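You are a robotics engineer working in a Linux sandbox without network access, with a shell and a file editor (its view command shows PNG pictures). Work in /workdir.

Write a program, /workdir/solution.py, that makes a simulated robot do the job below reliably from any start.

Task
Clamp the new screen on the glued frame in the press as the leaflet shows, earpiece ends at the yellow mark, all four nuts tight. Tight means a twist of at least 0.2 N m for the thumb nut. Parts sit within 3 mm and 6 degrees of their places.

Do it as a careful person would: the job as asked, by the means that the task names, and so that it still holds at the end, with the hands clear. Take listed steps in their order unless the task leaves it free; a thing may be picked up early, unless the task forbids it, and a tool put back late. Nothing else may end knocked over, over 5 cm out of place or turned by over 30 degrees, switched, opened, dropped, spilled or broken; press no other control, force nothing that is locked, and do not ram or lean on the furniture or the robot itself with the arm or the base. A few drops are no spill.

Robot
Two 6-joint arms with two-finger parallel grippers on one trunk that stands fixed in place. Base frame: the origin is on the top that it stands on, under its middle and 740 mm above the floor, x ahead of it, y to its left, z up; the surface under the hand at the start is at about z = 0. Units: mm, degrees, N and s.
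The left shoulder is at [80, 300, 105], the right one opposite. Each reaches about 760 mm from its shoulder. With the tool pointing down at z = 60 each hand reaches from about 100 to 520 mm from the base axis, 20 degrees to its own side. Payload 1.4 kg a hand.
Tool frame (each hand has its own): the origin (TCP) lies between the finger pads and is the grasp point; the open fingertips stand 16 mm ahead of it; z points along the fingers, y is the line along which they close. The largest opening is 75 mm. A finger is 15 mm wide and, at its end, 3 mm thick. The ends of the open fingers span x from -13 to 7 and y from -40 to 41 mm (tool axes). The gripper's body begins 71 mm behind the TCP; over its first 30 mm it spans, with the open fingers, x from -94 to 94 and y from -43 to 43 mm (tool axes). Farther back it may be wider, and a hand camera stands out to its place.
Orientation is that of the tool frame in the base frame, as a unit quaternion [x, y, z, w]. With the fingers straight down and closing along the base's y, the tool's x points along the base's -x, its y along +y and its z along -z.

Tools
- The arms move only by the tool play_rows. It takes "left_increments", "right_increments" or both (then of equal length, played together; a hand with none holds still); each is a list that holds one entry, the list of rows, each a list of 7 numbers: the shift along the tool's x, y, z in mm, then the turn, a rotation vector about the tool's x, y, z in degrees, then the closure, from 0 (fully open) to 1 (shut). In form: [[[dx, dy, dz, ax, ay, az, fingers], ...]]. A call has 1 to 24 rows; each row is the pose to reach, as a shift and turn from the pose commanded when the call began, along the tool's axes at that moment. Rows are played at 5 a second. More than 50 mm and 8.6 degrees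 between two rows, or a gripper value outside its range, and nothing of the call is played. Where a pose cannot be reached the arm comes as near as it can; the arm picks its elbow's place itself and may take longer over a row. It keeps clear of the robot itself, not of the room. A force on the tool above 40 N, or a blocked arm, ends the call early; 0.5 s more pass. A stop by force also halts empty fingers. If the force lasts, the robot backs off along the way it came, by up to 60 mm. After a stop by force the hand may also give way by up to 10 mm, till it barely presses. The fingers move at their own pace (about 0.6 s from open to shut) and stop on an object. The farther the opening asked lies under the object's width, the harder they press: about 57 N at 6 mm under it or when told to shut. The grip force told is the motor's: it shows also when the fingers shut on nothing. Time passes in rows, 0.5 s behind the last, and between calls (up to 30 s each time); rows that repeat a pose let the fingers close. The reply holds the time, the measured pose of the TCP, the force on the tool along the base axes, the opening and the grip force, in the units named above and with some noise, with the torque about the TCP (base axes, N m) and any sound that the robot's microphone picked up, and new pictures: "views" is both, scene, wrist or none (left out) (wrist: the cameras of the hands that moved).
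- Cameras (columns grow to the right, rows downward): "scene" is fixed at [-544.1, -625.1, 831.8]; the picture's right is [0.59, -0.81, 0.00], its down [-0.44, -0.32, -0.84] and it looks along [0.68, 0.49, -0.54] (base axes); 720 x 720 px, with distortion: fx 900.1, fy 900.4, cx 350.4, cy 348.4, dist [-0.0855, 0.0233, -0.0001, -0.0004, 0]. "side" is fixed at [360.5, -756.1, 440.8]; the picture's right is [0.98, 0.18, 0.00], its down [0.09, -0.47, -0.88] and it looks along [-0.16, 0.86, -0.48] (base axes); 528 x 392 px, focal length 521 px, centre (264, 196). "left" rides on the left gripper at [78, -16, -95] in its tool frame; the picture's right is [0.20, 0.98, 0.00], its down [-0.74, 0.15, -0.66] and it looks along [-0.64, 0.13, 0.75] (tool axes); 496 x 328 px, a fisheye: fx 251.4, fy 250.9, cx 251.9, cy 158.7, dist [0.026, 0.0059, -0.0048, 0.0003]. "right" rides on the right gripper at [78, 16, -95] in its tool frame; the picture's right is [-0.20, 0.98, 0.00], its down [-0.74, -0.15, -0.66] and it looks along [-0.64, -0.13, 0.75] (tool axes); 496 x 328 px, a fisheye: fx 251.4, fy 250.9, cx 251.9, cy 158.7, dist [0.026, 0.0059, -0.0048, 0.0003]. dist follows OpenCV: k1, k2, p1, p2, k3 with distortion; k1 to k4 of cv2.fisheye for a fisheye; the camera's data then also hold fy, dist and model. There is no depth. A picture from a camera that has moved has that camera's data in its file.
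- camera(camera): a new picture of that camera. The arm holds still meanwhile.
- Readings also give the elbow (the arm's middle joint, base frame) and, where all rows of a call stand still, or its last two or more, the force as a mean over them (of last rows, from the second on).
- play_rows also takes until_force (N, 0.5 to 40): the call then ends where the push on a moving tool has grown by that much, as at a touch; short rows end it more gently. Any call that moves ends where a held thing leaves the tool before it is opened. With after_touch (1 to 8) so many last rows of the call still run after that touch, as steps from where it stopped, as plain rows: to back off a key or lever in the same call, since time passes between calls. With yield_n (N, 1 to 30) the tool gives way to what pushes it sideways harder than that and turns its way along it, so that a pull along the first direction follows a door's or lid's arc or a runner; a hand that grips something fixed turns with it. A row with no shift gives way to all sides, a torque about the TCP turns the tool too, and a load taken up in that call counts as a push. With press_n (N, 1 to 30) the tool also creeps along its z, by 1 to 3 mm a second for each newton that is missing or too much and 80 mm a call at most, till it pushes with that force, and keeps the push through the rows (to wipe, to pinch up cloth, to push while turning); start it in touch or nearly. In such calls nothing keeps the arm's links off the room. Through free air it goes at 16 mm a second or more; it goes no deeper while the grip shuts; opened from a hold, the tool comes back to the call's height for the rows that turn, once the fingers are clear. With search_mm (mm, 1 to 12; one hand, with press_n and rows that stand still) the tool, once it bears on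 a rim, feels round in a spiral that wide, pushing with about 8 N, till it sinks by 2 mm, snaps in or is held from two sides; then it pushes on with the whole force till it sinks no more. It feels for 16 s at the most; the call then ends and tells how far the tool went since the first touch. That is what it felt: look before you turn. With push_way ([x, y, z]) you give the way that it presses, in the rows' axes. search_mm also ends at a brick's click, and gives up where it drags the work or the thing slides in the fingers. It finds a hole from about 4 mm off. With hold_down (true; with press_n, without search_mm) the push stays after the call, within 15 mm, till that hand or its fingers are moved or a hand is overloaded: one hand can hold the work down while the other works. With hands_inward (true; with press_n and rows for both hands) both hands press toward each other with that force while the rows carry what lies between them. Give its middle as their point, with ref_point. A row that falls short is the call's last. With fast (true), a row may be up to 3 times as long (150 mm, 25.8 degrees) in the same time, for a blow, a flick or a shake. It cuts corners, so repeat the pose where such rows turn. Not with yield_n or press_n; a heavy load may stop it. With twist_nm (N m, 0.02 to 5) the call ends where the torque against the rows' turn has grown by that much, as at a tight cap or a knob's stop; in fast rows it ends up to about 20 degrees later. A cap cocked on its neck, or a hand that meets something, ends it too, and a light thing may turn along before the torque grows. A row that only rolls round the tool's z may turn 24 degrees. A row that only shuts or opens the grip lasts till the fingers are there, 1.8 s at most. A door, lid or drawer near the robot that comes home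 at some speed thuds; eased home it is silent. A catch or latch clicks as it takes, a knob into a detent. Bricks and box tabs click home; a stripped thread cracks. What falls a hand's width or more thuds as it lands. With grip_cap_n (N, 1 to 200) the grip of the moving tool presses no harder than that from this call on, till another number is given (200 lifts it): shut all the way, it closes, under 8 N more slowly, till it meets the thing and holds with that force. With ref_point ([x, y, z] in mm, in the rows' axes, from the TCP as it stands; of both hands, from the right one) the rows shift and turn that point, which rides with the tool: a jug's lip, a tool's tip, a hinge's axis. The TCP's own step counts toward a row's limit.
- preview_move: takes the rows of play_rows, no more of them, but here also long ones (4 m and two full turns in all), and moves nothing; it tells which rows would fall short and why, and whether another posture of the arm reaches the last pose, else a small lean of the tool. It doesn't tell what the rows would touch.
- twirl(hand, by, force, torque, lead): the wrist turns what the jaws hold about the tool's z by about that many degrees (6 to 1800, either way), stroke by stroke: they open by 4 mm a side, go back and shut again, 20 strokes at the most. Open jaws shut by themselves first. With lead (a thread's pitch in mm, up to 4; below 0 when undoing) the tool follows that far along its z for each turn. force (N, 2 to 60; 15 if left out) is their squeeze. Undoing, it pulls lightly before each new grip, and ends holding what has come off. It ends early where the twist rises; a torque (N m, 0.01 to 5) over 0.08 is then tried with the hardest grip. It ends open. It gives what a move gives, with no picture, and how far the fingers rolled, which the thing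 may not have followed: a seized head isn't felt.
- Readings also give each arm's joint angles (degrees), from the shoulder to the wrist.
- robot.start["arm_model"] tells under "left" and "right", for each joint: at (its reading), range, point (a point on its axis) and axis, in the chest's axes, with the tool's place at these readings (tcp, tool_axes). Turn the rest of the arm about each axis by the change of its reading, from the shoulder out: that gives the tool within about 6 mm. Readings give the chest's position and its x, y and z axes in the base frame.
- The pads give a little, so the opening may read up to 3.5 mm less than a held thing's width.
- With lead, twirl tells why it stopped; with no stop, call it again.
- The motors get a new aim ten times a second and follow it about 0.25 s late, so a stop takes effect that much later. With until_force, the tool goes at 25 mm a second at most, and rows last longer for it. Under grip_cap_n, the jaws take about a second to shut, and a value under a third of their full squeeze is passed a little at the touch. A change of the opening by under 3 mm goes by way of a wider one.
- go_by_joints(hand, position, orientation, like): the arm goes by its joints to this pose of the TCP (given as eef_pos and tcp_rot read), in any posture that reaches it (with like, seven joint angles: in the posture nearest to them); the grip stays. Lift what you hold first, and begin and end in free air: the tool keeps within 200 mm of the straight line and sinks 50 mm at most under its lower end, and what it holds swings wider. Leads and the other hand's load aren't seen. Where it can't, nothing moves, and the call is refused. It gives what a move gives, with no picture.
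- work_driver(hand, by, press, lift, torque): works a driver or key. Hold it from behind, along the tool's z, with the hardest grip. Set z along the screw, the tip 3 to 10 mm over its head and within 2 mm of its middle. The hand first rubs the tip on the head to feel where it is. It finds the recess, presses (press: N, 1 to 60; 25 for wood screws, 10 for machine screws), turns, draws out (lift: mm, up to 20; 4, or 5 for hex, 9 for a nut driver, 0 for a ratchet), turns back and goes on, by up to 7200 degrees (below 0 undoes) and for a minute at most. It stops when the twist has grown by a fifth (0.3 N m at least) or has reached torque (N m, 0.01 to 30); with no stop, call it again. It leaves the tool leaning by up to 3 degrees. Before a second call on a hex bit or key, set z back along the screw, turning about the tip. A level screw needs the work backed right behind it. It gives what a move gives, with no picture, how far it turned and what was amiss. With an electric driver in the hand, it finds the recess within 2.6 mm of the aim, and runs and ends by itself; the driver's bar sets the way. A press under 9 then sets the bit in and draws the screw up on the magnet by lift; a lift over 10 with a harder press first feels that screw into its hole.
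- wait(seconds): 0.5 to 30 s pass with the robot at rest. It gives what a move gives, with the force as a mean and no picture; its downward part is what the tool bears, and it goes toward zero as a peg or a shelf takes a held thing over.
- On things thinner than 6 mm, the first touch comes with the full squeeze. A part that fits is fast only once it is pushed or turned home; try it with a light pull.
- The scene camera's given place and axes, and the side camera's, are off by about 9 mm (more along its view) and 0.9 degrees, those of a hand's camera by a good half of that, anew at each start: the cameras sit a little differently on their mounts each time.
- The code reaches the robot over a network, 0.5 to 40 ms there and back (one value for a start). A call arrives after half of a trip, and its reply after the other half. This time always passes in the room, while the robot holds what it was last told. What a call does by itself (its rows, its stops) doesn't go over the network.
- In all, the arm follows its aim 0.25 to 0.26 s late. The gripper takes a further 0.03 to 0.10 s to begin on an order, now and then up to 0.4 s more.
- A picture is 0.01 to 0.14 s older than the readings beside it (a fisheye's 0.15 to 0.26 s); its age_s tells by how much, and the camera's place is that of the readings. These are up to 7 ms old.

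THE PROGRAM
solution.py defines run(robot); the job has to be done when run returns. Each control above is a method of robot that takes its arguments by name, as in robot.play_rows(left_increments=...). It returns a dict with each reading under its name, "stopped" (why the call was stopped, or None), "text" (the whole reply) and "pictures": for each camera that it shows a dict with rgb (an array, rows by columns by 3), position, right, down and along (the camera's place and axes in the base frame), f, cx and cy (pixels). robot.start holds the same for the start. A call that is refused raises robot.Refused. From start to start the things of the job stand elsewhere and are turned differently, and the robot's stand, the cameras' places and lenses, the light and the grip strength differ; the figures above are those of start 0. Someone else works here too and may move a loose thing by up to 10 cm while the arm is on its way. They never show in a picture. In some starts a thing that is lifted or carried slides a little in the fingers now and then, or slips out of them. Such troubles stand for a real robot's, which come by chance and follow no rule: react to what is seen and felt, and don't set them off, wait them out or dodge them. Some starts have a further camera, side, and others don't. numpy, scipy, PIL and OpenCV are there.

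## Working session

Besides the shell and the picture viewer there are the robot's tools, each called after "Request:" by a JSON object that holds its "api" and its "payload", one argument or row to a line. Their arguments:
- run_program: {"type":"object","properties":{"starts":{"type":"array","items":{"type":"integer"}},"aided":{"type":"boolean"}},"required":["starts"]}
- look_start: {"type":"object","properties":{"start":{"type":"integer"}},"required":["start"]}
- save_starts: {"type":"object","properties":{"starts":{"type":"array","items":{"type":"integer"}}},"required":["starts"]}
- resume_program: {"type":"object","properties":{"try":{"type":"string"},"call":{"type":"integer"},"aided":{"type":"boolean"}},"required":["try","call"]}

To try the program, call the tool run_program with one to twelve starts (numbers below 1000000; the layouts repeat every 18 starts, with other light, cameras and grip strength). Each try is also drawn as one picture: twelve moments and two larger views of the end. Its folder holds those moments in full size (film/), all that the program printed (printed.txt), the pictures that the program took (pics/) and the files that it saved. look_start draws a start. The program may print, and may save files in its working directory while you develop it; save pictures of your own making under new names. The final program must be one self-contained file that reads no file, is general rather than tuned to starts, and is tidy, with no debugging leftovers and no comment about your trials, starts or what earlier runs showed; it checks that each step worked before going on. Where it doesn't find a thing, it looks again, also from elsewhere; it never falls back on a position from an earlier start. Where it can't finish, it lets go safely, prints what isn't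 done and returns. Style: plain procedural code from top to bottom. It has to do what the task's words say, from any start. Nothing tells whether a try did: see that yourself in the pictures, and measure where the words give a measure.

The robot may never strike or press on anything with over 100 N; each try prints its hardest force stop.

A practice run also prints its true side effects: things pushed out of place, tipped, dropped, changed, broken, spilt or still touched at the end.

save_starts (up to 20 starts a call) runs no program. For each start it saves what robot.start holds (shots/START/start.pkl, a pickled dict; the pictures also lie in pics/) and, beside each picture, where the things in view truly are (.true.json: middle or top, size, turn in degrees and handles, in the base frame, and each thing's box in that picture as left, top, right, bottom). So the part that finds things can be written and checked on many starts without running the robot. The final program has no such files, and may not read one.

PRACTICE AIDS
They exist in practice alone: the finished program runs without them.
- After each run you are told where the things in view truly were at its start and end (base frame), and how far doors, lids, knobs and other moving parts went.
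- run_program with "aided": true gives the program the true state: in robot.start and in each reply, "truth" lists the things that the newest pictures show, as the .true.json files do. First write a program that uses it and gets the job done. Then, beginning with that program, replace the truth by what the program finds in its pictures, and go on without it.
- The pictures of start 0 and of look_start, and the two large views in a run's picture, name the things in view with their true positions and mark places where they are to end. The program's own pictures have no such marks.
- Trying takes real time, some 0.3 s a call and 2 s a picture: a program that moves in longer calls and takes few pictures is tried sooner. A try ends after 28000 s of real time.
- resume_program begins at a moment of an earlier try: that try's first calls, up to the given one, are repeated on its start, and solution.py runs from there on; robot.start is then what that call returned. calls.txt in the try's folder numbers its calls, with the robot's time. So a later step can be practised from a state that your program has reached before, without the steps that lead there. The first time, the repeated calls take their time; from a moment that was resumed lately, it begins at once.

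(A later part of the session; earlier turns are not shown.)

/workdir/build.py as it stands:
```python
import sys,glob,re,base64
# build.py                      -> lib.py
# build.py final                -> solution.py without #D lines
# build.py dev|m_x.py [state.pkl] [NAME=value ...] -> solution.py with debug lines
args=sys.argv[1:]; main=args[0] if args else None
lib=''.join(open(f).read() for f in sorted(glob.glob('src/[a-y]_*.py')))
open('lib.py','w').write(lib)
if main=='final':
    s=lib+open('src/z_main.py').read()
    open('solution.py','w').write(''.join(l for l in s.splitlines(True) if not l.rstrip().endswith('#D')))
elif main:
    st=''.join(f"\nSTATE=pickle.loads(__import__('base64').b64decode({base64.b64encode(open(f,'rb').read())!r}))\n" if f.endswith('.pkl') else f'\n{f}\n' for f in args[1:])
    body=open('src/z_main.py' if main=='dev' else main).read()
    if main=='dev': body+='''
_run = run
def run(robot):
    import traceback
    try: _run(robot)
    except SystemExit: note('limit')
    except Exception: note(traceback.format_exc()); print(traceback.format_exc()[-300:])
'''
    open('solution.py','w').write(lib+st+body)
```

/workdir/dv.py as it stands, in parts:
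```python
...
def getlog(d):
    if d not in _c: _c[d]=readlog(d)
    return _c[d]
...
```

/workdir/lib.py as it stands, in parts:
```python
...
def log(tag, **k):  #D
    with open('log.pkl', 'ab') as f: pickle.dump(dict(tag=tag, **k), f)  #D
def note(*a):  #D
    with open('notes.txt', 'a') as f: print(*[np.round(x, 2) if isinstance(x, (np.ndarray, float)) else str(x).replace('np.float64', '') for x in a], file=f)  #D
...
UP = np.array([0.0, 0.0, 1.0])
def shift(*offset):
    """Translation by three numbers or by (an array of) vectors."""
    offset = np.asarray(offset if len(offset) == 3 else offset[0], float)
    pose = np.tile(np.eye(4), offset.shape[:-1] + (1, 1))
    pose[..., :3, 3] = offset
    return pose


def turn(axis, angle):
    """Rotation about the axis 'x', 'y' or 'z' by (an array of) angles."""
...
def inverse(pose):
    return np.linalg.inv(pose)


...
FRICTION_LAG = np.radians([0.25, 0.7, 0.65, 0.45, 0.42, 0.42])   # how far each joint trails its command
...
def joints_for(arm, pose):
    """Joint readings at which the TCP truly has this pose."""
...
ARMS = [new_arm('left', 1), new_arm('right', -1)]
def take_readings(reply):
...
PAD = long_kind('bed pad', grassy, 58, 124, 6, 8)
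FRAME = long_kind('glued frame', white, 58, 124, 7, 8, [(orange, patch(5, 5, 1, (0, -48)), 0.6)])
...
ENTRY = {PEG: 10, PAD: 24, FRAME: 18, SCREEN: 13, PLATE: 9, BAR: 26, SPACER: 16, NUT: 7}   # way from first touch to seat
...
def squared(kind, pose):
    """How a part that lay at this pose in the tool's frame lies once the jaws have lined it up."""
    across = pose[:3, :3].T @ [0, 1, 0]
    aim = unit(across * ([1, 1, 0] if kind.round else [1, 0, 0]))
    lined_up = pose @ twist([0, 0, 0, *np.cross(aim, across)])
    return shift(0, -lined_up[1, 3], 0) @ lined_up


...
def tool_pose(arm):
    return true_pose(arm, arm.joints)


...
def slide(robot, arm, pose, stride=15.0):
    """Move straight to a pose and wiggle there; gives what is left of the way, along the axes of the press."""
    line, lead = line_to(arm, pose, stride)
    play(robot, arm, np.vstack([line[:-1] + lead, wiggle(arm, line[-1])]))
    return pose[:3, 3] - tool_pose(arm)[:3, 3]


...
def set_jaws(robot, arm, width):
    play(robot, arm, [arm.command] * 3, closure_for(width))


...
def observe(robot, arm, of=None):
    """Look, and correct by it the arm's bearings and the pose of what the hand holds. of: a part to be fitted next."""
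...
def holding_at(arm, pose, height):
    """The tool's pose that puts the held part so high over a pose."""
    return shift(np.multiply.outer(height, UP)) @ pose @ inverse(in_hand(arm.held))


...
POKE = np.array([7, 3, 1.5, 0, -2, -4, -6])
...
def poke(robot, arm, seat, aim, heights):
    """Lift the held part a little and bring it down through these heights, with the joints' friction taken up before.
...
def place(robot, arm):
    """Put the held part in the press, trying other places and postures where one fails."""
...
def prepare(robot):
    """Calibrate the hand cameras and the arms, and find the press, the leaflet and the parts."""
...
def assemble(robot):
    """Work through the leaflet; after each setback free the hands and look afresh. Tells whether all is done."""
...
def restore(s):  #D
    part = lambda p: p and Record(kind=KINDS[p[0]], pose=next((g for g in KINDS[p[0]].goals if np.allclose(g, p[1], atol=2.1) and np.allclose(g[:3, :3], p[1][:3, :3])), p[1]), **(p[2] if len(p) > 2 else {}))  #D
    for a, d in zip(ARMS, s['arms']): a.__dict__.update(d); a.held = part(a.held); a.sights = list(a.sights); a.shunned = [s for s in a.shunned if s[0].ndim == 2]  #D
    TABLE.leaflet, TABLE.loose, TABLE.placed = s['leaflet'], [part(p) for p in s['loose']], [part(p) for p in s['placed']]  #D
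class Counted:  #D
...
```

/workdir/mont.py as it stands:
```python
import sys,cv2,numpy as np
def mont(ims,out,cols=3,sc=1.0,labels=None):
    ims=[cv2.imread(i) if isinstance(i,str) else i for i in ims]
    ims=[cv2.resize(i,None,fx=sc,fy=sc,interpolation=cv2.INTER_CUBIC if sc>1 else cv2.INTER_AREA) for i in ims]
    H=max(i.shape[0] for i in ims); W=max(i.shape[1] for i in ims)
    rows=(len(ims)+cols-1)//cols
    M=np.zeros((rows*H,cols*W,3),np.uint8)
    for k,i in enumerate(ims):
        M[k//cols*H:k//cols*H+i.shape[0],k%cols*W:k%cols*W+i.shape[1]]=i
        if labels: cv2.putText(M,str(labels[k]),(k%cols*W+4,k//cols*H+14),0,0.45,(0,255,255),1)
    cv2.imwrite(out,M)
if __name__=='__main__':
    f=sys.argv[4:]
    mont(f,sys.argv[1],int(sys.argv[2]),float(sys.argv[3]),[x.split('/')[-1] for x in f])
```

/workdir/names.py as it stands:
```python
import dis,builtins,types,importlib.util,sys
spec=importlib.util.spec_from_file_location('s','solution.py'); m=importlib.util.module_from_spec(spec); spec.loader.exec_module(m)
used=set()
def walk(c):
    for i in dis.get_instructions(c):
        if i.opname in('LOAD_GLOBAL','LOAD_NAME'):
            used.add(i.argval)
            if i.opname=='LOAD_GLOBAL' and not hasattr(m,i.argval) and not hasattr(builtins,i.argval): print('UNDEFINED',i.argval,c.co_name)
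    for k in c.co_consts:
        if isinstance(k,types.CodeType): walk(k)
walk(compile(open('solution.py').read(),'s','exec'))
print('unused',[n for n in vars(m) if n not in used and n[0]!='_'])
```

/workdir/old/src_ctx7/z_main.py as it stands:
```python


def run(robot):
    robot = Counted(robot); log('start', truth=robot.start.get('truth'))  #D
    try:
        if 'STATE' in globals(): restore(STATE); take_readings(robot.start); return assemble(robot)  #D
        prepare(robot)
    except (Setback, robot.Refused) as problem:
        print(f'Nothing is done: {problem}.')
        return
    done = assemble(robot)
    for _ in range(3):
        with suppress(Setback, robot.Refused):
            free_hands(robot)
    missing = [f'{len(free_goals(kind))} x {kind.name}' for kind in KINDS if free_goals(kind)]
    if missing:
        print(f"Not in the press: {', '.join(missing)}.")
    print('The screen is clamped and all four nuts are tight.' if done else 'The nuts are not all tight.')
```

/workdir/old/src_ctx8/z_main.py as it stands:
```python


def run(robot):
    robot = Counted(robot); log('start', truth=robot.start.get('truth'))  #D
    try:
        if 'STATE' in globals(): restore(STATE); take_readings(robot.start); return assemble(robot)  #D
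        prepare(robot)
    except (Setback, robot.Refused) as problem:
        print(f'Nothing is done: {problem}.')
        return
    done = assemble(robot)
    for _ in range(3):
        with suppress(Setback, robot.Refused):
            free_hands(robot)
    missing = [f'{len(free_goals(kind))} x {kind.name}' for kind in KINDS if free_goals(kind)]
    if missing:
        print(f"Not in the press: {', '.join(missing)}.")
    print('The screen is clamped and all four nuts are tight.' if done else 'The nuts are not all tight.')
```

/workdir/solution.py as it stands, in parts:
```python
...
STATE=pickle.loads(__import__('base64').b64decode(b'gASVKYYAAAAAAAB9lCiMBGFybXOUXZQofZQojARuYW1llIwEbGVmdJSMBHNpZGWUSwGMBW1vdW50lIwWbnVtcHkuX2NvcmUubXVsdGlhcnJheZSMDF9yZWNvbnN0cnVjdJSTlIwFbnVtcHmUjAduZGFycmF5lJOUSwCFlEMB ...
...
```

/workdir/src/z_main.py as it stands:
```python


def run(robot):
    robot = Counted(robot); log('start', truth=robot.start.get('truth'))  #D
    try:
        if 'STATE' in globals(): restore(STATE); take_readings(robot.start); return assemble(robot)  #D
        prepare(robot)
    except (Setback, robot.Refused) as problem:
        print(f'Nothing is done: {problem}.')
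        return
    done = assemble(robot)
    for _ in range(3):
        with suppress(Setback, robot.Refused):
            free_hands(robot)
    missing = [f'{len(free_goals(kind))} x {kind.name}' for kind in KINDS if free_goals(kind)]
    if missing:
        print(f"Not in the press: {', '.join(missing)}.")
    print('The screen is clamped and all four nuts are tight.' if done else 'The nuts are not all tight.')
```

```bash
cd /workdir; tail -5 runs/024_start2/notes.txt | cut -c1-300; grep stop runs/024_start2/notes.txt; python - <<'E'
from dv import *
L,P=getlog('024_start2')
for e in L[-40:]:
    if e['tag']=='play': print(round(e['t'],1),e['T'][:3,3].round(1),e['w'],e['F'],re.findall(r'left_grasp_force: \S+',e['text']))
print([e for e in L if e['tag']=='play'][-1]['text'][:900])
E
```

```text
              ~~~~~^^^^^^^^^^^^^^^^^^^^^^^^^^^^^^^^^^^^^^^^^^^^^^^^^^^^
  File "solution.py", line 634, in play
    raise Setback(f"the {arm.name} arm did not get through: {reply['stopped'] or 'out of reach'}")
<run_path>.Setback: the left arm did not get through: stopped in row 4 (left hand): the held thing left the tool; the commanded pose is now the measured one

  stop: stopped in row 4 (left hand): the held thing left the tool; the commanded pose is now the measured one []
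    LAST[0] = _play(robot, arm, postures, closure, may_stop, **options); return LAST[0]
    raise Setback(f"the {arm.name} arm did not get through: {reply['stopped'] or 'out of reach'}")
<run_path>.Setback: the left arm did not get through: stopped in row 4 (left hand): the held thing left the tool; the commanded pose is now the measured one
465.6 [-1.2 10.  68.8] 56.7 [-0.2  0.3 -0.8] ['left_grasp_force: 54.6']
468.1 [-0.3 10.6 69.3] 56.7 [0.8 0.  0.6] ['left_grasp_force: 55.0']
470.7 [ 0.5  9.8 67.6] 56.7 [-0.3 -0.6 -0.4] ['left_grasp_force: 55.2']
471.8 [ 0.6  9.5 66.9] 57.8 [0.1 0.1 0.2] ['left_grasp_force: 6.2']
475.3 [ 0.8 11.4 43. ] 57.8 [ 0.4 -0.2 -0.6] ['left_grasp_force: 5.8']
476.6 [ 1.  11.3 42.7] 64.5 [-0.1 -0.7  0.5] ['left_grasp_force: 0.1']
478.8 [ 0.2  9.7 43.7] 64.5 [ 0.1  0.  -0.6] ['left_grasp_force: 0.0']
481.1 [ 0.2  9.7 43.8] 57.6 [0.7 0.6 0.7] ['left_grasp_force: 6.5']
484.0 [ 1.7 10.6 82.2] 57.6 [-0.1 -0.1 -1.5] ['left_grasp_force: 6.6']
484.9 [ 1.3 11.3 82.4] 56.5 [-0.4 -0.1 -1.8] ['left_grasp_force: 51.8']
485.7 [ 1.4 11.2 82.5] 56.5 [ 0.  -0.8 -2. ] ['left_grasp_force: 50.7']
488.3 [ 1.6  7.7 69.1] 56.5 [ 0.4 -0.2 -0.4] ['left_grasp_force: 51.8']
489.5 [ 1.   8.6 66.8] 57.6 [0.2 0.1 0. ] ['left_grasp_force: 6.1']
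493.0 [-0.   7.8 47. ] 57.6 [ 0.9 -0.2  2.6] ['left_grasp_force: 5.2']
494.8 [ 1.1  7.4 44. ] 64.8 [-0.4  0.   0.7] ['left_grasp_force: 0.1']
497.0 [ 1.1  8.8 45. ] 64.8 [ 0.9 -0.2 -0.3] ['left_grasp_force: 0.0']
499.1 [-0.5  9.2 44.9] 57.4 [ 1.3 -0.9  0.4] ['left_grasp_force: 3.0']
502.0 [ 0.9  9.8 83.4] 57.4 [ 0.2 -1.1 -0.9] ['left_grasp_force: 3.1']
502.9 [ 0.5  9.6 85.9] 56.7 [ 0.8  0.6 -1.5] ['left_grasp_force: 50.9']
503.7 [ 0.6  9.6 85.9] 56.7 [ 0.1  0.5 -0.8] ['left_grasp_force: 50.9']
506.3 [-0.5  8.  71.4] 56.7 [-1.5  0.8  0.2] ['left_grasp_force: 51.4']
507.5 [-0.3  7.3 68.6] 57.4 [ 0.  -0.6 -0.8] ['left_grasp_force: 6.1']
511.0 [ 0.3  7.9 45.3] 57.5 [0.2 0.2 0.9] ['left_grasp_force: 4.9']
512.1 [ 0.4  8.  45.2] 64.6 [-1.   0.4  0.9] ['left_grasp_force: 0.0']
514.2 [ 0.4  8.2 45.5] 64.6 [-0.6 -0.5 -0.9] ['left_grasp_force: 0.0']
516.6 [ 0.4  8.1 45.6] 57.5 [-0.3  1.5 -0.2] ['left_grasp_force: 7.3']
519.5 [ 1.2  9.5 82.4] 57.5 [ 0.3  0.3 -1.6] ['left_grasp_force: 6.8']
520.4 [ 1.3  9.2 83.7] 56.6 [ 0.6 -0.8 -0.9] ['left_grasp_force: 51.0']
521.1 [ 1.4  9.2 83.8] 56.6 [-0.2 -0.2 -0.9] ['left_grasp_force: 51.5']
523.8 [-0.6  9.4 72.3] 56.6 [1.1 0.  0.6] ['left_grasp_force: 51.3']
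524.9 [-1.4  9.9 69.1] 57.8 [-0.1  0.7 -0.1] ['left_grasp_force: 5.6']
528.5 [-0.5 10.3 45.4] 57.8 [0.4 0.4 3.5] ['left_grasp_force: 6.0']
529.6 [-0.6 10.4 44.7] 65.6 [-0.1 -0.3  0.4] ['left_grasp_force: 0.0']
531.7 [ 0.   9.3 46.8] 65.6 [-0.2  0.7  0.1] ['left_grasp_force: 0.1']
534.0 [-0.2  9.4 46.9] 57.3 [ 0.8  0.5 -0.6] ['left_grasp_force: 5.9']
535.2 [ 1.6  8.9 56.1] 47.6 [ 0.3 -0.9  0.8] ['left_grasp_force: 0.0']
t: 535.2
left_eef_pos: [394.0, 112.7, 53.4]
left_tcp_rot: [0.693, 0.715, -0.069, 0.06]
left_ft_force: [0.3, -0.9, 0.8]
left_ft_torque: [0.05, 0.04, -0.02]
left_gripper_width: 47.6
left_grasp_force: 0.0
left_joint angles: [30.7, 26.4, 0.0, 87.2, 61.6, 80.7, -57.1]
left_elbow: [179.2, 230.8, 340.8]
right_eef_pos: [232.0, -474.3, 162.7]
right_tcp_rot: [0.385, 0.922, -0.016, 0.035]
right_ft_force: [0.0, -0.7, -0.4]
right_ft_torque: [0.02, -0.03, 0.0]
right_gripper_width: 18.3
right_grasp_force: 0.0
right_joint angles: [-45.2, 0.2, 0.0, 95.2, 80.2, 90.2, 0.1]
right_elbow: [75.2, -315.2, 369.0]
left joints allow a turn about the tool's z of: [60.0, -180.0]
chest position: [-0.0, -0.0, 104.9]
chest axes: [[1.0, 0.0, 0.0], [0.0, 1.0, 0.0], [0.0, 0.0, 1.0]]
stopped in row 4 (left hand): the held thing left the tool; the commanded pose is now the measured one
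```

```bash
cd /workdir; cat > m_drop.py <<'E'

ORIGIN = [None]
def status(kind):
    s = ''; bad = 0; n = 0
    for t in LAST[0].get('truth') or []:
        c = (np.array(t['centre']) - ORIGIN[0]).round().astype(int)
        if 'peg' in t['name']:
            n += 1
            if t['tilt'] or c[2] != 31: s += f" peg{c.tolist()}t{t['tilt']}"; bad = max(bad, t['tilt'] + 5 * max(0, abs(c[2] - 31) - 1))
        elif t['name'] == kind.name: s = f"{c.tolist()}t{t['tilt']}y{t['yaw']:.0f}" + s
    return s.replace(', ', ',') + f' n{n}', bad

LAST = [None]
_play = play
def play(robot, arm, postures, closure=None, may_stop=False, **options):
    LAST[0] = _play(robot, arm, postures, closure, may_stop, **options); return LAST[0]

def nestle(robot, arm, seat):
    kind = arm.held.kind; entry = ENTRY[kind]; drift = np.zeros(3); rng = np.random.default_rng(int(arm.time * 10)); stress = 1.5
    strategies = list(rng.permutation(['low', 'soft', 'mid'] * (8 if kind is PAD else 6))) + ['drop'] * 8 * (kind is FRAME) + ['low']
    for n, strategy in enumerate(strategies):
        observe(robot, arm)
        off = np.append(rng.uniform(-stress, stress, 2), 0) * (n < len(strategies) - 1); aimed = shift(off) @ seat @ turn('z', np.radians(rng.uniform(-0.5, 0.5)))
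        for k in range(3 if n == 0 else 1):
            miss = poke(robot, arm, aimed, drift, entry + 3 + POKE + 6) - (entry + 3) * UP
            drift -= 0.8 * np.clip(miss, -3, 3)
        out = [kind.name.split()[-1], strategy, off[:2]]
        if strategy == 'drop':
            miss = poke(robot, arm, aimed, drift, entry - 5 + POKE + 6)
        else:
            if strategy == 'soft': play(robot, arm, [arm.command] * 2, grip_cap_n=2)
            miss = poke(robot, arm, aimed, drift, np.linspace(entry + 4, 4 if strategy == 'mid' else -1, 11))
        out += [miss, arm.force.round(), status(kind)[0]]
        if n == len(strategies) - 1: return True
        droop = arm.droop; set_jaws(robot, arm, kind.width + 7)
        s, bad = status(kind); note('TRIAL', *out, '=>', s, 'BAD' * int(bad > 9))
        if bad > 9: raise SystemExit
        held, arm.held, arm.droop = arm.held, None, np.zeros(6)
        grasp = GRASP.setdefault(kind.name, inverse(held.pose))
        for k in range(3):
            miss = slide(robot, arm, shift(-k * UP) @ seat @ grasp)
            if miss[2] + k > -1.2: break
        before = inverse(tool_pose(arm)) @ seat
        play(robot, arm, [arm.command] * 2, 1, grip_cap_n=200)
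        arm.held, arm.droop = held, droop; arm.held.pose = squared(kind, before)
        line = joints_for(arm, holding_at(arm, seat, np.arange(2, entry + 12, 4)))
        play(robot, arm, line + arm.droop + FRICTION_LAG * np.sign(line[-1] - line[0]))
        s, bad = status(kind)
        if bad > 1: note('   lifted', s, 'LIFTBAD' * int(bad > 9))
        if bad > 9: raise SystemExit
GRASP = {}

def run(robot):
    import traceback
    robot = Counted(robot); log('start', truth=robot.start.get('truth'))
    pad = [t for t in robot.start['truth'] if t['name'] == 'bed pad'][0]['centre']; ORIGIN[0] = np.array([pad[0] - 90, pad[1] - 205, 0])
    try: prepare(robot); assemble(robot)
    except SystemExit: note('limit')
    except Exception: note(traceback.format_exc())
E
python build.py m_drop.py MOST=8 LIMIT=1100; python names.py 2>&1 | tail -3; python - <<'E'
from dv import *
for s in (0,1,2,3,4,5,6,7,8,9,10,11,12,13,15,16,17):
    ds=sorted(glob.glob(f'runs/0[12]*_start{s}'))
    for d in ds[::-1]:
        try: t=[float(l.split()[4]) for l,m in zip(open(d+'/notes.txt').readlines(),open(d+'/notes.txt').readlines()[1:]) if l.startswith('== call') and m.startswith('bed pad')]
        except Exception: t=[]
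        if t: print(s,d,t[0]); break
E
```

```text
unused ['restore', 'MOST', 'LIMIT', 'run']
0 runs/020_start0 352.9
1 runs/020_start1 361.1
2 runs/023_start2 419.6
3 runs/021_start3 359.9
4 runs/021_start4 527.9
5 runs/021_start5 376.6
6 runs/020_start6 513.5
7 runs/021_start7 470.4
8 runs/021_start8 388.9
9 runs/021_start9 621.5
10 runs/021_start10 369.3
11 runs/020_start11 437.3
12 runs/021_start12 388.8
13 runs/020_start13 726.1
15 runs/020_start15 388.1
16 runs/021_start16 363.7
17 runs/021_start17 380.7
```

Request:
{"api": "run_program", "payload": {
  "starts": [0,1,2,3,5,8,10,11,12,15,16,17],
  "aided": true
}}

```text
start 0: the program ran to its end; ended at 486 s after 250 calls; force stops 0; side effects: press pad is still touched; picture: runs/025_start0/film.png
truly, at the start (base frame, mm): bed pad middle [480.0, 305.0, 18.0], turned -90.0 degrees; glued frame middle [390.0, 305.0, 19.0], turned -90.0 degrees; new screen middle [300.0, 305.0, 17.0], turned -90.0 degrees; pressure plate middle [478.0, -115.0, 14.0], turned -90.0 degrees; stop peg middle [337.0, -28.0, 25.0], turned -160.0 degrees; stop peg middle [351.0, -147.0, 25.0], turned -113.0 degrees; stop peg middle [208.0, 7.0, 17.0], turned 147.0 degrees; stop peg middle [517.0, -210.0, 25.0], turned 161.0 degrees; stop peg middle [178.0, -93.0, 17.0], turned 60.0 degrees; stop peg middle [263.0, -126.0, 25.0], turned 108.0 degrees; clamp bar middle [280.0, 395.0, 13.0], turned -88.0 degrees; clamp bar middle [307.0, 456.0, 13.0], turned 80.0 degrees; nylon spacer middle [480.0, -235.0, 13.0], turned -45.0 degrees; nylon spacer middle [273.0, -289.0, 5.0], turned 43.0 degrees; nylon spacer middle [269.0, -231.0, 13.0], turned -145.0 degrees; nylon spacer middle [398.0, -288.0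, 8.0], turned -1.0 degrees
truly, at the end (base frame, mm): bed pad middle [389.0, 99.0, 64.0], turned -90.0 degrees; glued frame middle [390.0, 305.0, 19.0], turned -90.0 degrees; new screen middle [300.0, 305.0, 17.0], turned -90.0 degrees; pressure plate middle [478.0, -115.0, 14.0], turned -90.0 degrees; stop peg middle [355.0, 152.0, 31.0], turned 21.0 degrees; stop peg middle [426.0, 48.0, 31.0], turned -165.0 degrees; stop peg middle [390.0, 168.0, 31.0], turned -154.0 degrees; stop peg middle [426.0, 152.0, 31.0], turned 120.0 degrees; stop peg middle [390.0, 32.0, 31.0], turned 27.0 degrees; stop peg middle [355.0, 48.0, 31.0], turned 38.0 degrees; clamp bar middle [280.0, 395.0, 13.0], turned -88.0 degrees; clamp bar middle [307.0, 456.0, 13.0], turned 80.0 degrees; nylon spacer middle [480.0, -235.0, 13.0], turned -45.0 degrees; nylon spacer middle [273.0, -289.0, 5.0], turned 43.0 degrees; nylon spacer middle [269.0, -231.0, 13.0], turned -145.0 degrees; nylon spacer middle [397.0, -288.0, 8.0], turned -1.0 degrees

start 1: the program ran to its end; ended at 452 s after 234 calls; force stops 0; side effects: press pad is still touched; picture: runs/025_start1/film.png
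truly, at the start (base frame, mm): bed pad middle [480.0, 305.0, 18.0], turned -90.0 degrees; glued frame middle [390.0, 305.0, 19.0], turned -90.0 degrees; new screen middle [300.0, 305.0, 17.0], turned -90.0 degrees; pressure plate middle [478.0, -115.0, 14.0], turned -90.0 degrees; stop peg middle [256.0, 16.0, 25.0], turned 66.0 degrees; stop peg middle [174.0, -46.0, 17.0], turned -38.0 degrees; stop peg middle [372.0, -271.0, 25.0], turned 37.0 degrees; stop peg middle [337.0, -349.0, 17.0], turned 22.0 degrees; stop peg middle [210.0, -219.0, 17.0], turned 74.0 degrees; stop peg middle [403.0, -354.0, 17.0], turned -125.0 degrees; clamp bar middle [390.0, 405.0, 13.0], turned -90.0 degrees; clamp bar middle [390.0, 455.0, 13.0], turned -90.0 degrees; nylon spacer middle [469.0, -204.0, 13.0], turned -42.0 degrees; nylon spacer middle [317.0, 222.0, 13.0], turned -2.0 degrees; nylon spacer middle [459.0, -315.0, 5.0], turned 16.0 degrees; nylon spacer middle [263.0, -221.0, 13.0], turned -151.0 degrees
truly, at the end (base frame, mm): bed pad middle [390.0, 99.0, 64.0], turned 90.0 degrees; glued frame middle [390.0, 305.0, 19.0], turned -90.0 degrees; new screen middle [300.0, 305.0, 17.0], turned -90.0 degrees; pressure plate middle [478.0, -115.0, 14.0], turned -90.0 degrees; stop peg middle [390.0, 169.0, 31.0], turned 97.0 degrees; stop peg middle [390.0, 32.0, 31.0], turned -50.0 degrees; stop peg middle [354.0, 152.0, 31.0], turned -13.0 degrees; stop peg middle [425.0, 48.0, 31.0], turned -30.0 degrees; stop peg middle [425.0, 152.0, 31.0], turned 116.0 degrees; stop peg middle [354.0, 48.0, 31.0], turned -74.0 degrees; clamp bar middle [390.0, 405.0, 13.0], turned -90.0 degrees; clamp bar middle [390.0, 455.0, 13.0], turned -90.0 degrees; nylon spacer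 middle [469.0, -204.0, 13.0], turned -42.0 degrees; nylon spacer middle [317.0, 222.0, 13.0], turned -2.0 degrees; nylon spacer middle [459.0, -315.0, 5.0], turned 16.0 degrees; nylon spacer middle [263.0, -221.0, 13.0], turned -151.0 degrees

start 2: the program ran to its end; ended at 416 s after 221 calls; force stops 0; side effects: press pad is still touched; picture: runs/025_start2/film.png
truly, at the start (base frame, mm): bed pad middle [480.0, 305.0, 18.0], turned -90.0 degrees; glued frame middle [390.0, 305.0, 19.0], turned -90.0 degrees; new screen middle [300.0, 305.0, 17.0], turned -90.0 degrees; pressure plate middle [478.0, -115.0, 14.0], turned -90.0 degrees; stop peg middle [402.0, -275.0, 25.0], turned 153.0 degrees; stop peg middle [497.0, 144.0, 25.0], turned -36.0 degrees; stop peg middle [376.0, -171.0, 25.0], turned 6.0 degrees; stop peg middle [365.0, -346.0, 17.0], turned 24.0 degrees; stop peg middle [474.0, -278.0, 25.0], turned -171.0 degrees; stop peg middle [448.0, -241.0, 25.0], turned -113.0 degrees; clamp bar middle [178.0, 55.0, 5.0], turned -42.0 degrees; clamp bar middle [390.0, 455.0, 13.0], turned -90.0 degrees; nylon spacer middle [610.0, -146.0, 5.0], turned -148.0 degrees; nylon spacer middle [266.0, -222.0, 13.0], turned 52.0 degrees; nylon spacer middle [245.0, -46.0, 7.0], turned -91.0 degrees; nylon spacer middle [224.0, -86.0, 5.0], turned -142.0 degrees
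truly, at the end (base frame, mm): bed pad middle [389.0, 101.0, 63.0], turned 90.0 degrees; glued frame middle [390.0, 305.0, 19.0], turned -90.0 degrees; new screen middle [300.0, 305.0, 17.0], turned -90.0 degrees; pressure plate middle [478.0, -115.0, 14.0], turned -90.0 degrees; stop peg middle [425.0, 48.0, 31.0], turned 101.0 degrees; stop peg middle [390.0, 168.0, 31.0], turned -7.0 degrees; stop peg middle [354.0, 48.0, 31.0], turned 57.0 degrees; stop peg middle [390.0, 32.0, 31.0], turned -20.0 degrees; stop peg middle [426.0, 152.0, 31.0], turned -141.0 degrees; stop peg middle [355.0, 152.0, 31.0], turned -83.0 degrees; clamp bar middle [178.0, 55.0, 5.0], turned -42.0 degrees; clamp bar middle [390.0, 455.0, 13.0], turned -90.0 degrees; nylon spacer middle [610.0, -146.0, 5.0], turned -148.0 degrees; nylon spacer middle [266.0, -222.0, 13.0], turned 51.0 degrees; nylon spacer middle [245.0, -46.0, 7.0], turned -91.0 degrees; nylon spacer middle [224.0, -86.0, 5.0], turned -142.0 degrees

start 3: the program ran to its end; ended at 413 s after 222 calls; force stops 0; side effects: press pad is still touched; picture: runs/025_start3/film.png
truly, at the start (base frame, mm): bed pad middle [430.0, 305.0, 18.0], turned -90.0 degrees; glued frame middle [340.0, 305.0, 19.0], turned -90.0 degrees; new screen middle [250.0, 305.0, 17.0], turned -90.0 degrees; pressure plate middle [448.0, -279.0, 14.0], turned -51.0 degrees; stop peg middle [218.0, 46.0, 25.0], turned -4.0 degrees; stop peg middle [332.0, -176.0, 25.0], turned 25.0 degrees; stop peg middle [431.0, -99.0, 25.0], turned 107.0 degrees; stop peg middle [438.0, -15.0, 25.0], turned 109.0 degrees; stop peg middle [129.0, -104.0, 17.0], turned 173.0 degrees; stop peg middle [221.0, -84.0, 25.0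], turned -97.0 degrees; clamp bar middle [340.0, 405.0, 13.0], turned -90.0 degrees; clamp bar middle [340.0, 455.0, 13.0], turned -90.0 degrees; nylon spacer middle [235.0, -146.0, 13.0], turned -69.0 degrees; nylon spacer middle [452.0, 38.0, 13.0], turned -26.0 degrees; nylon spacer middle [342.0, -302.0, 5.0], turned 120.0 degrees; nylon spacer middle [540.0, -194.0, 5.0], turned -162.0 degrees
truly, at the end (base frame, mm): bed pad middle [340.0, 100.0, 63.0], turned -90.0 degrees; glued frame middle [340.0, 305.0, 19.0], turned -90.0 degrees; new screen middle [250.0, 305.0, 17.0], turned -90.0 degrees; pressure plate middle [448.0, -279.0, 14.0], turned -51.0 degrees; stop peg middle [340.0, 168.0, 31.0], turned 44.0 degrees; stop peg middle [375.0, 48.0, 31.0], turned -23.0 degrees; stop peg middle [304.0, 152.0, 31.0], turned 37.0 degrees; stop peg middle [376.0, 152.0, 31.0], turned 110.0 degrees; stop peg middle [304.0, 48.0, 31.0], turned -126.0 degrees; stop peg middle [340.0, 31.0, 31.0], turned -118.0 degrees; clamp bar middle [340.0, 405.0, 13.0], turned -90.0 degrees; clamp bar middle [340.0, 455.0, 13.0], turned -90.0 degrees; nylon spacer middle [235.0, -146.0, 13.0], turned -69.0 degrees; nylon spacer middle [452.0, 38.0, 13.0], turned -26.0 degrees; nylon spacer middle [342.0, -302.0, 5.0], turned 120.0 degrees; nylon spacer middle [540.0, -194.0, 5.0], turned -162.0 degrees

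start 5: the program ran to its end; ended at 424 s after 223 calls; force stops 0; side effects: press pad is still touched; picture: runs/025_start5/film.png
truly, at the start (base frame, mm): bed pad middle [480.0, 305.0, 18.0], turned -90.0 degrees; glued frame middle [390.0, 305.0, 19.0], turned -90.0 degrees; new screen middle [300.0, 305.0, 17.0], turned -90.0 degrees; pressure plate middle [238.0, 49.0, 12.0], turned 78.0 degrees; stop peg middle [441.0, -228.0, 25.0], turned -40.0 degrees; stop peg middle [375.0, -40.0, 25.0], turned 87.0 degrees; stop peg middle [429.0, -37.0, 25.0], turned -115.0 degrees; stop peg middle [484.0, -249.0, 25.0], turned 28.0 degrees; stop peg middle [322.0, -343.0, 17.0], turned -97.0 degrees; stop peg middle [471.0, -114.0, 25.0], turned -167.0 degrees; clamp bar middle [488.0, 74.0, 13.0], turned 173.0 degrees; clamp bar middle [245.0, 417.0, 12.0], turned 92.0 degrees; nylon spacer middle [214.0, -69.0, 5.0], turned 130.0 degrees; nylon spacer middle [219.0, -319.0, 5.0], turned 107.0 degrees; nylon spacer middle [225.0, -269.0, 5.0], turned 65.0 degrees; nylon spacer middle [153.0, -157.0, 5.0], turned -85.0 degrees
truly, at the end (base frame, mm): bed pad middle [389.0, 99.0, 63.0], turned 90.0 degrees; glued frame middle [390.0, 305.0, 19.0], turned -90.0 degrees; new screen middle [300.0, 305.0, 17.0], turned -90.0 degrees; pressure plate middle [237.0, 49.0, 12.0], turned 78.0 degrees; stop peg middle [355.0, 48.0, 31.0], turned 169.0 degrees; stop peg middle [390.0, 169.0, 31.0], turned 119.0 degrees; stop peg middle [426.0, 152.0, 31.0], turned -115.0 degrees; stop peg middle [426.0, 48.0, 31.0], turned 54.0 degrees; stop peg middle [390.0, 32.0, 31.0], turned -151.0 degrees; stop peg middle [354.0, 152.0, 31.0],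 turned 121.0 degrees; clamp bar middle [488.0, 74.0, 13.0], turned 173.0 degrees; clamp bar middle [245.0, 417.0, 12.0], turned 92.0 degrees; nylon spacer middle [214.0, -69.0, 5.0], turned 130.0 degrees; nylon spacer middle [219.0, -319.0, 5.0], turned 107.0 degrees; nylon spacer middle [225.0, -269.0, 5.0], turned 65.0 degrees; nylon spacer middle [153.0, -157.0, 5.0], turned -85.0 degrees

start 8: the program ran to its end; ended at 439 s after 224 calls; force stops 0; side effects: press pad is still touched; picture: runs/025_start8/film.png
truly, at the start (base frame, mm): bed pad middle [480.0, 305.0, 18.0], turned -90.0 degrees; glued frame middle [390.0, 305.0, 19.0], turned -90.0 degrees; new screen middle [300.0, 305.0, 17.0], turned -90.0 degrees; pressure plate middle [474.0, -106.0, 14.0], turned -100.0 degrees; stop peg middle [297.0, 192.0, 25.0], turned -145.0 degrees; stop peg middle [483.0, 27.0, 25.0], turned -146.0 degrees; stop peg middle [246.0, 114.0, 17.0], turned 23.0 degrees; stop peg middle [205.0, 107.0, 17.0], turned 16.0 degrees; stop peg middle [378.0, -78.0, 25.0], turned 1.0 degrees; stop peg middle [227.0, -309.0, 17.0], turned 165.0 degrees; clamp bar middle [390.0, 405.0, 13.0], turned -90.0 degrees; clamp bar middle [502.0, 457.0, 13.0], turned 75.0 degrees; nylon spacer middle [172.0, -216.0, 5.0], turned 37.0 degrees; nylon spacer middle [574.0, -180.0, 5.0], turned -50.0 degrees; nylon spacer middle [299.0, 79.0, 13.0], turned 158.0 degrees; nylon spacer middle [299.0, -3.0, 13.0], turned -176.0 degrees
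truly, at the end (base frame, mm): bed pad middle [390.0, 100.0, 63.0], turned 90.0 degrees; glued frame middle [390.0, 305.0, 19.0], turned -90.0 degrees; new screen middle [300.0, 305.0, 17.0], turned -90.0 degrees; pressure plate middle [474.0, -106.0, 14.0], turned -100.0 degrees; stop peg middle [354.0, 48.0, 31.0], turned -167.0 degrees; stop peg middle [426.0, 152.0, 31.0], turned -146.0 degrees; stop peg middle [390.0, 32.0, 31.0], turned 130.0 degrees; stop peg middle [390.0, 169.0, 31.0], turned 154.0 degrees; stop peg middle [355.0, 152.0, 31.0], turned 29.0 degrees; stop peg middle [426.0, 48.0, 31.0], turned 112.0 degrees; clamp bar middle [390.0, 405.0, 13.0], turned -90.0 degrees; clamp bar middle [502.0, 457.0, 13.0], turned 75.0 degrees; nylon spacer middle [172.0, -216.0, 5.0], turned 37.0 degrees; nylon spacer middle [574.0, -180.0, 5.0], turned -50.0 degrees; nylon spacer middle [299.0, 79.0, 13.0], turned 158.0 degrees; nylon spacer middle [299.0, -3.0, 13.0], turned -176.0 degrees

start 10: the program ran to its end; ended at 433 s after 231 calls; force stops 0; side effects: press pad is still touched; picture: runs/025_start10/film.png
truly, at the start (base frame, mm): bed pad middle [480.0, 155.0, 18.0], turned -90.0 degrees; glued frame middle [390.0, 155.0, 19.0], turned -90.0 degrees; new screen middle [300.0, 155.0, 17.0], turned -90.0 degrees; pressure plate middle [536.0, -347.0, 12.0], turned 85.0 degrees; stop peg middle [258.0, -347.0, 25.0], turned -96.0 degrees; stop peg middle [517.0, 71.0, 25.0], turned 161.0 degrees; stop peg middle [522.0, -207.0, 25.0], turned -29.0 degrees; stop peg middle [220.0, -39.0, 17.0], turned -129.0 degrees; stop peg middle [216.0, -71.0, 17.0], turned -139.0 degrees; stop peg middle [293.0, -183.0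, 25.0], turned -15.0 degrees; clamp bar middle [390.0, 255.0, 13.0], turned -90.0 degrees; clamp bar middle [479.0, 321.0, 13.0], turned 75.0 degrees; nylon spacer middle [468.0, -487.0, 5.0], turned -143.0 degrees; nylon spacer middle [268.0, -80.0, 13.0], turned -86.0 degrees; nylon spacer middle [312.0, -229.0, 13.0], turned -38.0 degrees; nylon spacer middle [293.0, -323.0, 13.0], turned -37.0 degrees
truly, at the end (base frame, mm): bed pad middle [391.0, -50.0, 64.0], turned -90.0 degrees; glued frame middle [390.0, 155.0, 19.0], turned -90.0 degrees; new screen middle [300.0, 155.0, 17.0], turned -90.0 degrees; pressure plate middle [536.0, -347.0, 12.0], turned 86.0 degrees; stop peg middle [425.0, 2.0, 31.0], turned -178.0 degrees; stop peg middle [354.0, 2.0, 31.0], turned 93.0 degrees; stop peg middle [390.0, 19.0, 31.0], turned -88.0 degrees; stop peg middle [355.0, -102.0, 31.0], turned -89.0 degrees; clamp bar middle [390.0, 255.0, 13.0], turned -90.0 degrees; clamp bar middle [479.0, 321.0, 13.0], turned 75.0 degrees; nylon spacer middle [468.0, -487.0, 5.0], turned -143.0 degrees; nylon spacer middle [268.0, -80.0, 13.0], turned -86.0 degrees; nylon spacer middle [312.0, -229.0, 13.0], turned -38.0 degrees; nylon spacer middle [293.0, -323.0, 13.0], turned -37.0 degrees; thumb nut middle [247.0, -195.0, 10.0], turned 54.0 degrees; thumb nut middle [242.0, -250.0, 13.0], turned -90.0 degrees

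start 11: the program ran to its end; ended at 453 s after 243 calls; force stops 0; side effects: press pad is still touched; picture: runs/025_start11/film.png
truly, at the start (base frame, mm): bed pad middle [480.0, 205.0, 18.0], turned -90.0 degrees; glued frame middle [390.0, 205.0, 19.0], turned -90.0 degrees; new screen middle [300.0, 205.0, 17.0], turned -90.0 degrees; pressure plate middle [520.0, -302.0, 14.0], turned 134.0 degrees; stop peg middle [293.0, -226.0, 25.0], turned -79.0 degrees; stop peg middle [383.0, -461.0, 17.0], turned -120.0 degrees; stop peg middle [192.0, -371.0, 17.0], turned -50.0 degrees; stop peg middle [503.0, -180.0, 25.0], turned -25.0 degrees; stop peg middle [293.0, -315.0, 25.0], turned 15.0 degrees; stop peg middle [364.0, -355.0, 25.0], turned 167.0 degrees; clamp bar middle [199.0, 47.0, 5.0], turned 5.0 degrees; clamp bar middle [299.0, 367.0, 13.0], turned -109.0 degrees; nylon spacer middle [482.0, 14.0, 13.0], turned -56.0 degrees; nylon spacer middle [209.0, -81.0, 5.0], turned -98.0 degrees; nylon spacer middle [269.0, -271.0, 13.0], turned 24.0 degrees; nylon spacer middle [255.0, -408.0, 5.0], turned -20.0 degrees
truly, at the end (base frame, mm): bed pad middle [389.0, 0.0, 64.0], turned -90.0 degrees; glued frame middle [390.0, 205.0, 19.0], turned -90.0 degrees; new screen middle [300.0, 205.0, 17.0], turned -90.0 degrees; pressure plate middle [520.0, -302.0, 14.0], turned 134.0 degrees; stop peg middle [390.0, -68.0, 31.0], turned -140.0 degrees; stop peg middle [354.0, 52.0, 31.0], turned -39.0 degrees; stop peg middle [425.0, -52.0, 31.0], turned 122.0 degrees; stop peg middle [426.0, 52.0, 31.0], turned -57.0 degrees; stop peg middle [354.0, -52.0, 31.0], turned 62.0 degrees; stop peg middle [390.0, 69.0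, 31.0], turned -30.0 degrees; clamp bar middle [199.0, 47.0, 5.0], turned 5.0 degrees; clamp bar middle [299.0, 367.0, 13.0], turned -109.0 degrees; nylon spacer middle [482.0, 14.0, 13.0], turned -56.0 degrees; nylon spacer middle [209.0, -81.0, 5.0], turned -98.0 degrees; nylon spacer middle [269.0, -271.0, 13.0], turned 24.0 degrees; nylon spacer middle [255.0, -408.0, 5.0], turned -20.0 degrees

start 12: the program ran to its end; ended at 438 s after 227 calls; force stops 0; side effects: press pad is still touched; picture: runs/025_start12/film.png
truly, at the start (base frame, mm): bed pad middle [480.0, 305.0, 18.0], turned -90.0 degrees; glued frame middle [390.0, 305.0, 19.0], turned -90.0 degrees; new screen middle [300.0, 305.0, 17.0], turned -90.0 degrees; pressure plate middle [497.0, -161.0, 14.0], turned 88.0 degrees; stop peg middle [300.0, -253.0, 25.0], turned 0.0 degrees; stop peg middle [457.0, -245.0, 25.0], turned 135.0 degrees; stop peg middle [356.0, -122.0, 25.0], turned -55.0 degrees; stop peg middle [223.0, 148.0, 17.0], turned 129.0 degrees; stop peg middle [439.0, -23.0, 25.0], turned -108.0 degrees; stop peg middle [196.0, -104.0, 17.0], turned 77.0 degrees; clamp bar middle [390.0, 405.0, 13.0], turned -90.0 degrees; clamp bar middle [390.0, 455.0, 13.0], turned -90.0 degrees; nylon spacer middle [205.0, -323.0, 5.0], turned -80.0 degrees; nylon spacer middle [126.0, -214.0, 5.0], turned -176.0 degrees; nylon spacer middle [433.0, -279.0, 13.0], turned 24.0 degrees; nylon spacer middle [284.0, 35.0, 13.0], turned -18.0 degrees
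truly, at the end (base frame, mm): bed pad middle [389.0, 100.0, 62.0], turned 90.0 degrees; glued frame middle [390.0, 305.0, 19.0], turned -90.0 degrees; new screen middle [300.0, 305.0, 17.0], turned -90.0 degrees; pressure plate middle [497.0, -161.0, 14.0], turned 88.0 degrees; stop peg middle [354.0, 152.0, 31.0], turned 160.0 degrees; stop peg middle [390.0, 169.0, 31.0], turned -159.0 degrees; stop peg middle [426.0, 152.0, 31.0], turned -90.0 degrees; stop peg middle [354.0, 48.0, 31.0], turned 169.0 degrees; clamp bar middle [390.0, 405.0, 13.0], turned -90.0 degrees; clamp bar middle [390.0, 455.0, 13.0], turned -90.0 degrees; nylon spacer middle [205.0, -323.0, 5.0], turned -80.0 degrees; nylon spacer middle [126.0, -214.0, 5.0], turned -176.0 degrees; nylon spacer middle [433.0, -279.0, 13.0], turned 24.0 degrees; nylon spacer middle [284.0, 35.0, 13.0], turned -18.0 degrees; thumb nut middle [224.0, -5.0, 7.0], turned 10.0 degrees; thumb nut middle [294.0, -79.0, 15.0], turned -86.0 degrees

start 15: the program ran to its end; ended at 433 s after 221 calls; force stops 0; side effects: press pad is still touched; picture: runs/025_start15/film.png
truly, at the start (base frame, mm): bed pad middle [430.0, 305.0, 18.0], turned -90.0 degrees; glued frame middle [340.0, 305.0, 19.0], turned -90.0 degrees; new screen middle [250.0, 305.0, 17.0], turned -90.0 degrees; pressure plate middle [476.0, -189.0, 14.0], turned 2.0 degrees; stop peg middle [155.0, 144.0, 17.0], turned -120.0 degrees; stop peg middle [355.0, -336.0, 17.0], turned 166.0 degrees; stop peg middle [245.0, -133.0, 25.0], turned 159.0 degrees; stop peg middle [301.0, -87.0, 25.0], turned -110.0 degrees; stop peg middle [470.0, 103.0, 25.0], turned -157.0 degrees; stop peg middle [354.0, -278.0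, 25.0], turned -134.0 degrees; clamp bar middle [340.0, 405.0, 13.0], turned -90.0 degrees; clamp bar middle [340.0, 455.0, 13.0], turned -90.0 degrees; nylon spacer middle [145.0, -100.0, 5.0], turned 74.0 degrees; nylon spacer middle [300.0, -26.0, 13.0], turned -123.0 degrees; nylon spacer middle [410.0, -23.0, 13.0], turned 5.0 degrees; nylon spacer middle [155.0, -196.0, 5.0], turned -173.0 degrees
truly, at the end (base frame, mm): bed pad middle [340.0, 99.0, 64.0], turned 90.0 degrees; glued frame middle [340.0, 305.0, 19.0], turned -90.0 degrees; new screen middle [250.0, 305.0, 17.0], turned -90.0 degrees; pressure plate middle [476.0, -189.0, 14.0], turned 2.0 degrees; stop peg middle [340.0, 169.0, 31.0], turned -62.0 degrees; stop peg middle [340.0, 31.0, 31.0], turned 118.0 degrees; stop peg middle [304.0, 48.0, 31.0], turned -154.0 degrees; stop peg middle [376.0, 152.0, 31.0], turned -29.0 degrees; stop peg middle [304.0, 152.0, 31.0], turned -94.0 degrees; stop peg middle [376.0, 48.0, 31.0], turned -180.0 degrees; clamp bar middle [340.0, 405.0, 13.0], turned -90.0 degrees; clamp bar middle [340.0, 455.0, 13.0], turned -90.0 degrees; nylon spacer middle [145.0, -100.0, 5.0], turned 74.0 degrees; nylon spacer middle [300.0, -26.0, 13.0], turned -123.0 degrees; nylon spacer middle [410.0, -23.0, 13.0], turned 5.0 degrees; nylon spacer middle [155.0, -196.0, 5.0], turned -173.0 degrees

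start 16: the program ran to its end; ended at 631 s after 338 calls; force stops 0; side effects: press pad is still touched; picture: runs/025_start16/film.png
truly, at the start (base frame, mm): bed pad middle [480.0, 155.0, 18.0], turned -90.0 degrees; glued frame middle [390.0, 155.0, 19.0], turned -90.0 degrees; new screen middle [300.0, 155.0, 17.0], turned -90.0 degrees; pressure plate middle [478.0, -265.0, 14.0], turned -90.0 degrees; stop peg middle [442.0, -504.0, 17.0], turned 158.0 degrees; stop peg middle [549.0, -339.0, 17.0], turned 55.0 degrees; stop peg middle [347.0, -209.0, 25.0], turned 0.0 degrees; stop peg middle [398.0, -437.0, 17.0], turned 80.0 degrees; stop peg middle [495.0, -159.0, 25.0], turned -39.0 degrees; stop peg middle [206.0, -325.0, 17.0], turned 112.0 degrees; clamp bar middle [390.0, 255.0, 13.0], turned -90.0 degrees; clamp bar middle [390.0, 305.0, 13.0], turned -90.0 degrees; nylon spacer middle [508.0, -98.0, 13.0], turned 0.0 degrees; nylon spacer middle [294.0, 60.0, 13.0], turned 130.0 degrees; nylon spacer middle [306.0, -465.0, 5.0], turned 90.0 degrees; nylon spacer middle [511.0, -412.0, 13.0], turned 5.0 degrees
truly, at the end (base frame, mm): bed pad middle [389.0, -51.0, 63.0], turned -90.0 degrees; glued frame middle [390.0, 155.0, 19.0], turned -90.0 degrees; new screen middle [300.0, 155.0, 17.0], turned -90.0 degrees; pressure plate middle [478.0, -265.0, 14.0], turned -90.0 degrees; stop peg middle [425.0, -102.0, 31.0], turned -131.0 degrees; stop peg middle [425.0, 2.0, 31.0], turned 14.0 degrees; stop peg middle [390.0, 19.0, 31.0], turned 125.0 degrees; stop peg middle [390.0, -119.0, 31.0], turned 144.0 degrees; stop peg middle [354.0, 2.0, 31.0], turned 122.0 degrees; stop peg middle [355.0, -102.0,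 31.0], turned -62.0 degrees; clamp bar middle [390.0, 255.0, 13.0], turned -90.0 degrees; clamp bar middle [390.0, 305.0, 13.0], turned -90.0 degrees; nylon spacer middle [508.0, -98.0, 13.0], turned 0.0 degrees; nylon spacer middle [294.0, 60.0, 13.0], turned 130.0 degrees; nylon spacer middle [306.0, -465.0, 5.0], turned 90.0 degrees; nylon spacer middle [511.0, -412.0, 13.0], turned 5.0 degrees
Setback: the right arm did not get through: stopped in row 7 (right hand): the held thing left the tool; the commanded pose is now the measured one.

start 17: the program ran to its end; ended at 424 s after 223 calls; force stops 0; side effects: press pad is still touched; picture: runs/025_start17/film.png
truly, at the start (base frame, mm): bed pad middle [430.0, 155.0, 18.0], turned -90.0 degrees; glued frame middle [340.0, 155.0, 19.0], turned -90.0 degrees; new screen middle [250.0, 155.0, 17.0], turned -90.0 degrees; pressure plate middle [438.0, -345.0, 14.0], turned -134.0 degrees; stop peg middle [143.0, -10.0, 17.0], turned 120.0 degrees; stop peg middle [136.0, -323.0, 17.0], turned 120.0 degrees; stop peg middle [434.0, -175.0, 25.0], turned -47.0 degrees; stop peg middle [328.0, -485.0, 17.0], turned 73.0 degrees; stop peg middle [461.0, -249.0, 25.0], turned 112.0 degrees; stop peg middle [158.0, -382.0, 17.0], turned -154.0 degrees; clamp bar middle [340.0, 255.0, 13.0], turned -90.0 degrees; clamp bar middle [340.0, 305.0, 13.0], turned -90.0 degrees; nylon spacer middle [247.0, -117.0, 13.0], turned 145.0 degrees; nylon spacer middle [458.0, 5.0, 13.0], turned -126.0 degrees; nylon spacer middle [526.0, -475.0, 5.0], turned -25.0 degrees; thumb nut middle [125.0, -116.0, 7.0], turned 35.0 degrees
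truly, at the end (base frame, mm): bed pad middle [339.0, -52.0, 63.0], turned -90.0 degrees; glued frame middle [340.0, 155.0, 19.0], turned -90.0 degrees; new screen middle [250.0, 155.0, 17.0], turned -90.0 degrees; pressure plate middle [438.0, -345.0, 14.0], turned -134.0 degrees; stop peg middle [340.0, 19.0, 31.0], turned -110.0 degrees; stop peg middle [375.0, 2.0, 31.0], turned 133.0 degrees; stop peg middle [376.0, -102.0, 31.0], turned -129.0 degrees; stop peg middle [340.0, -119.0, 31.0], turned 174.0 degrees; stop peg middle [305.0, 2.0, 31.0], turned 102.0 degrees; stop peg middle [305.0, -102.0, 31.0], turned 108.0 degrees; clamp bar middle [340.0, 255.0, 13.0], turned -90.0 degrees; clamp bar middle [340.0, 305.0, 13.0], turned -90.0 degrees; nylon spacer middle [247.0, -117.0, 13.0], turned 145.0 degrees; nylon spacer middle [458.0, 5.0, 13.0], turned -126.0 degrees; nylon spacer middle [526.0, -475.0, 5.0], turned -25.0 degrees; nylon spacer middle [163.0, -231.0, 5.0], turned 34.0 degrees
```

```bash
cd /workdir; tail -8 runs/025_start0/notes.txt | cut -c1-200
```

```text
  File "solution.py", line 1682, in place
    if nestle(robot, arm, seat) if kind in FLAT else insert(robot, arm, seat, thread_on if kind is NUT else push_home):
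       ~~~~~~^^^^^^^^^^^^^^^^^^
  File "solution.py", line 1974, in nestle
    kind = arm.held.kind; entry = ENTRY[kind]; drift = np.zeros(3); rng = np.random.default_rng(int(arm.time * 10)); stress = 1.5
                                                                                                    ^^^^^^^^
AttributeError: 'Record' object has no attribute 'time'
```

```bash
cd /workdir; sed -i 's/int(arm.time \* 10)/int(LAST[0]["t"] * 10)/; s/\* (8 if kind is PAD else 6))/* globals().get("REPS", 8 if kind is PAD else 6))/' m_drop.py; cat >> m_drop.py <<'E'

if 'STATE' in globals():
    def run(robot):
        import traceback
        robot = Counted(robot); restore(STATE); take_readings(robot.start); ORIGIN[0] = np.array([390., 100, 0]); LAST[0] = robot.start
        try: place(robot, ARMS[0])
        except SystemExit: note('limit')
        except Exception: note(traceback.format_exc())
E
python build.py m_drop.py v/s2.pkl REPS=2
```

```text
(no output)
```

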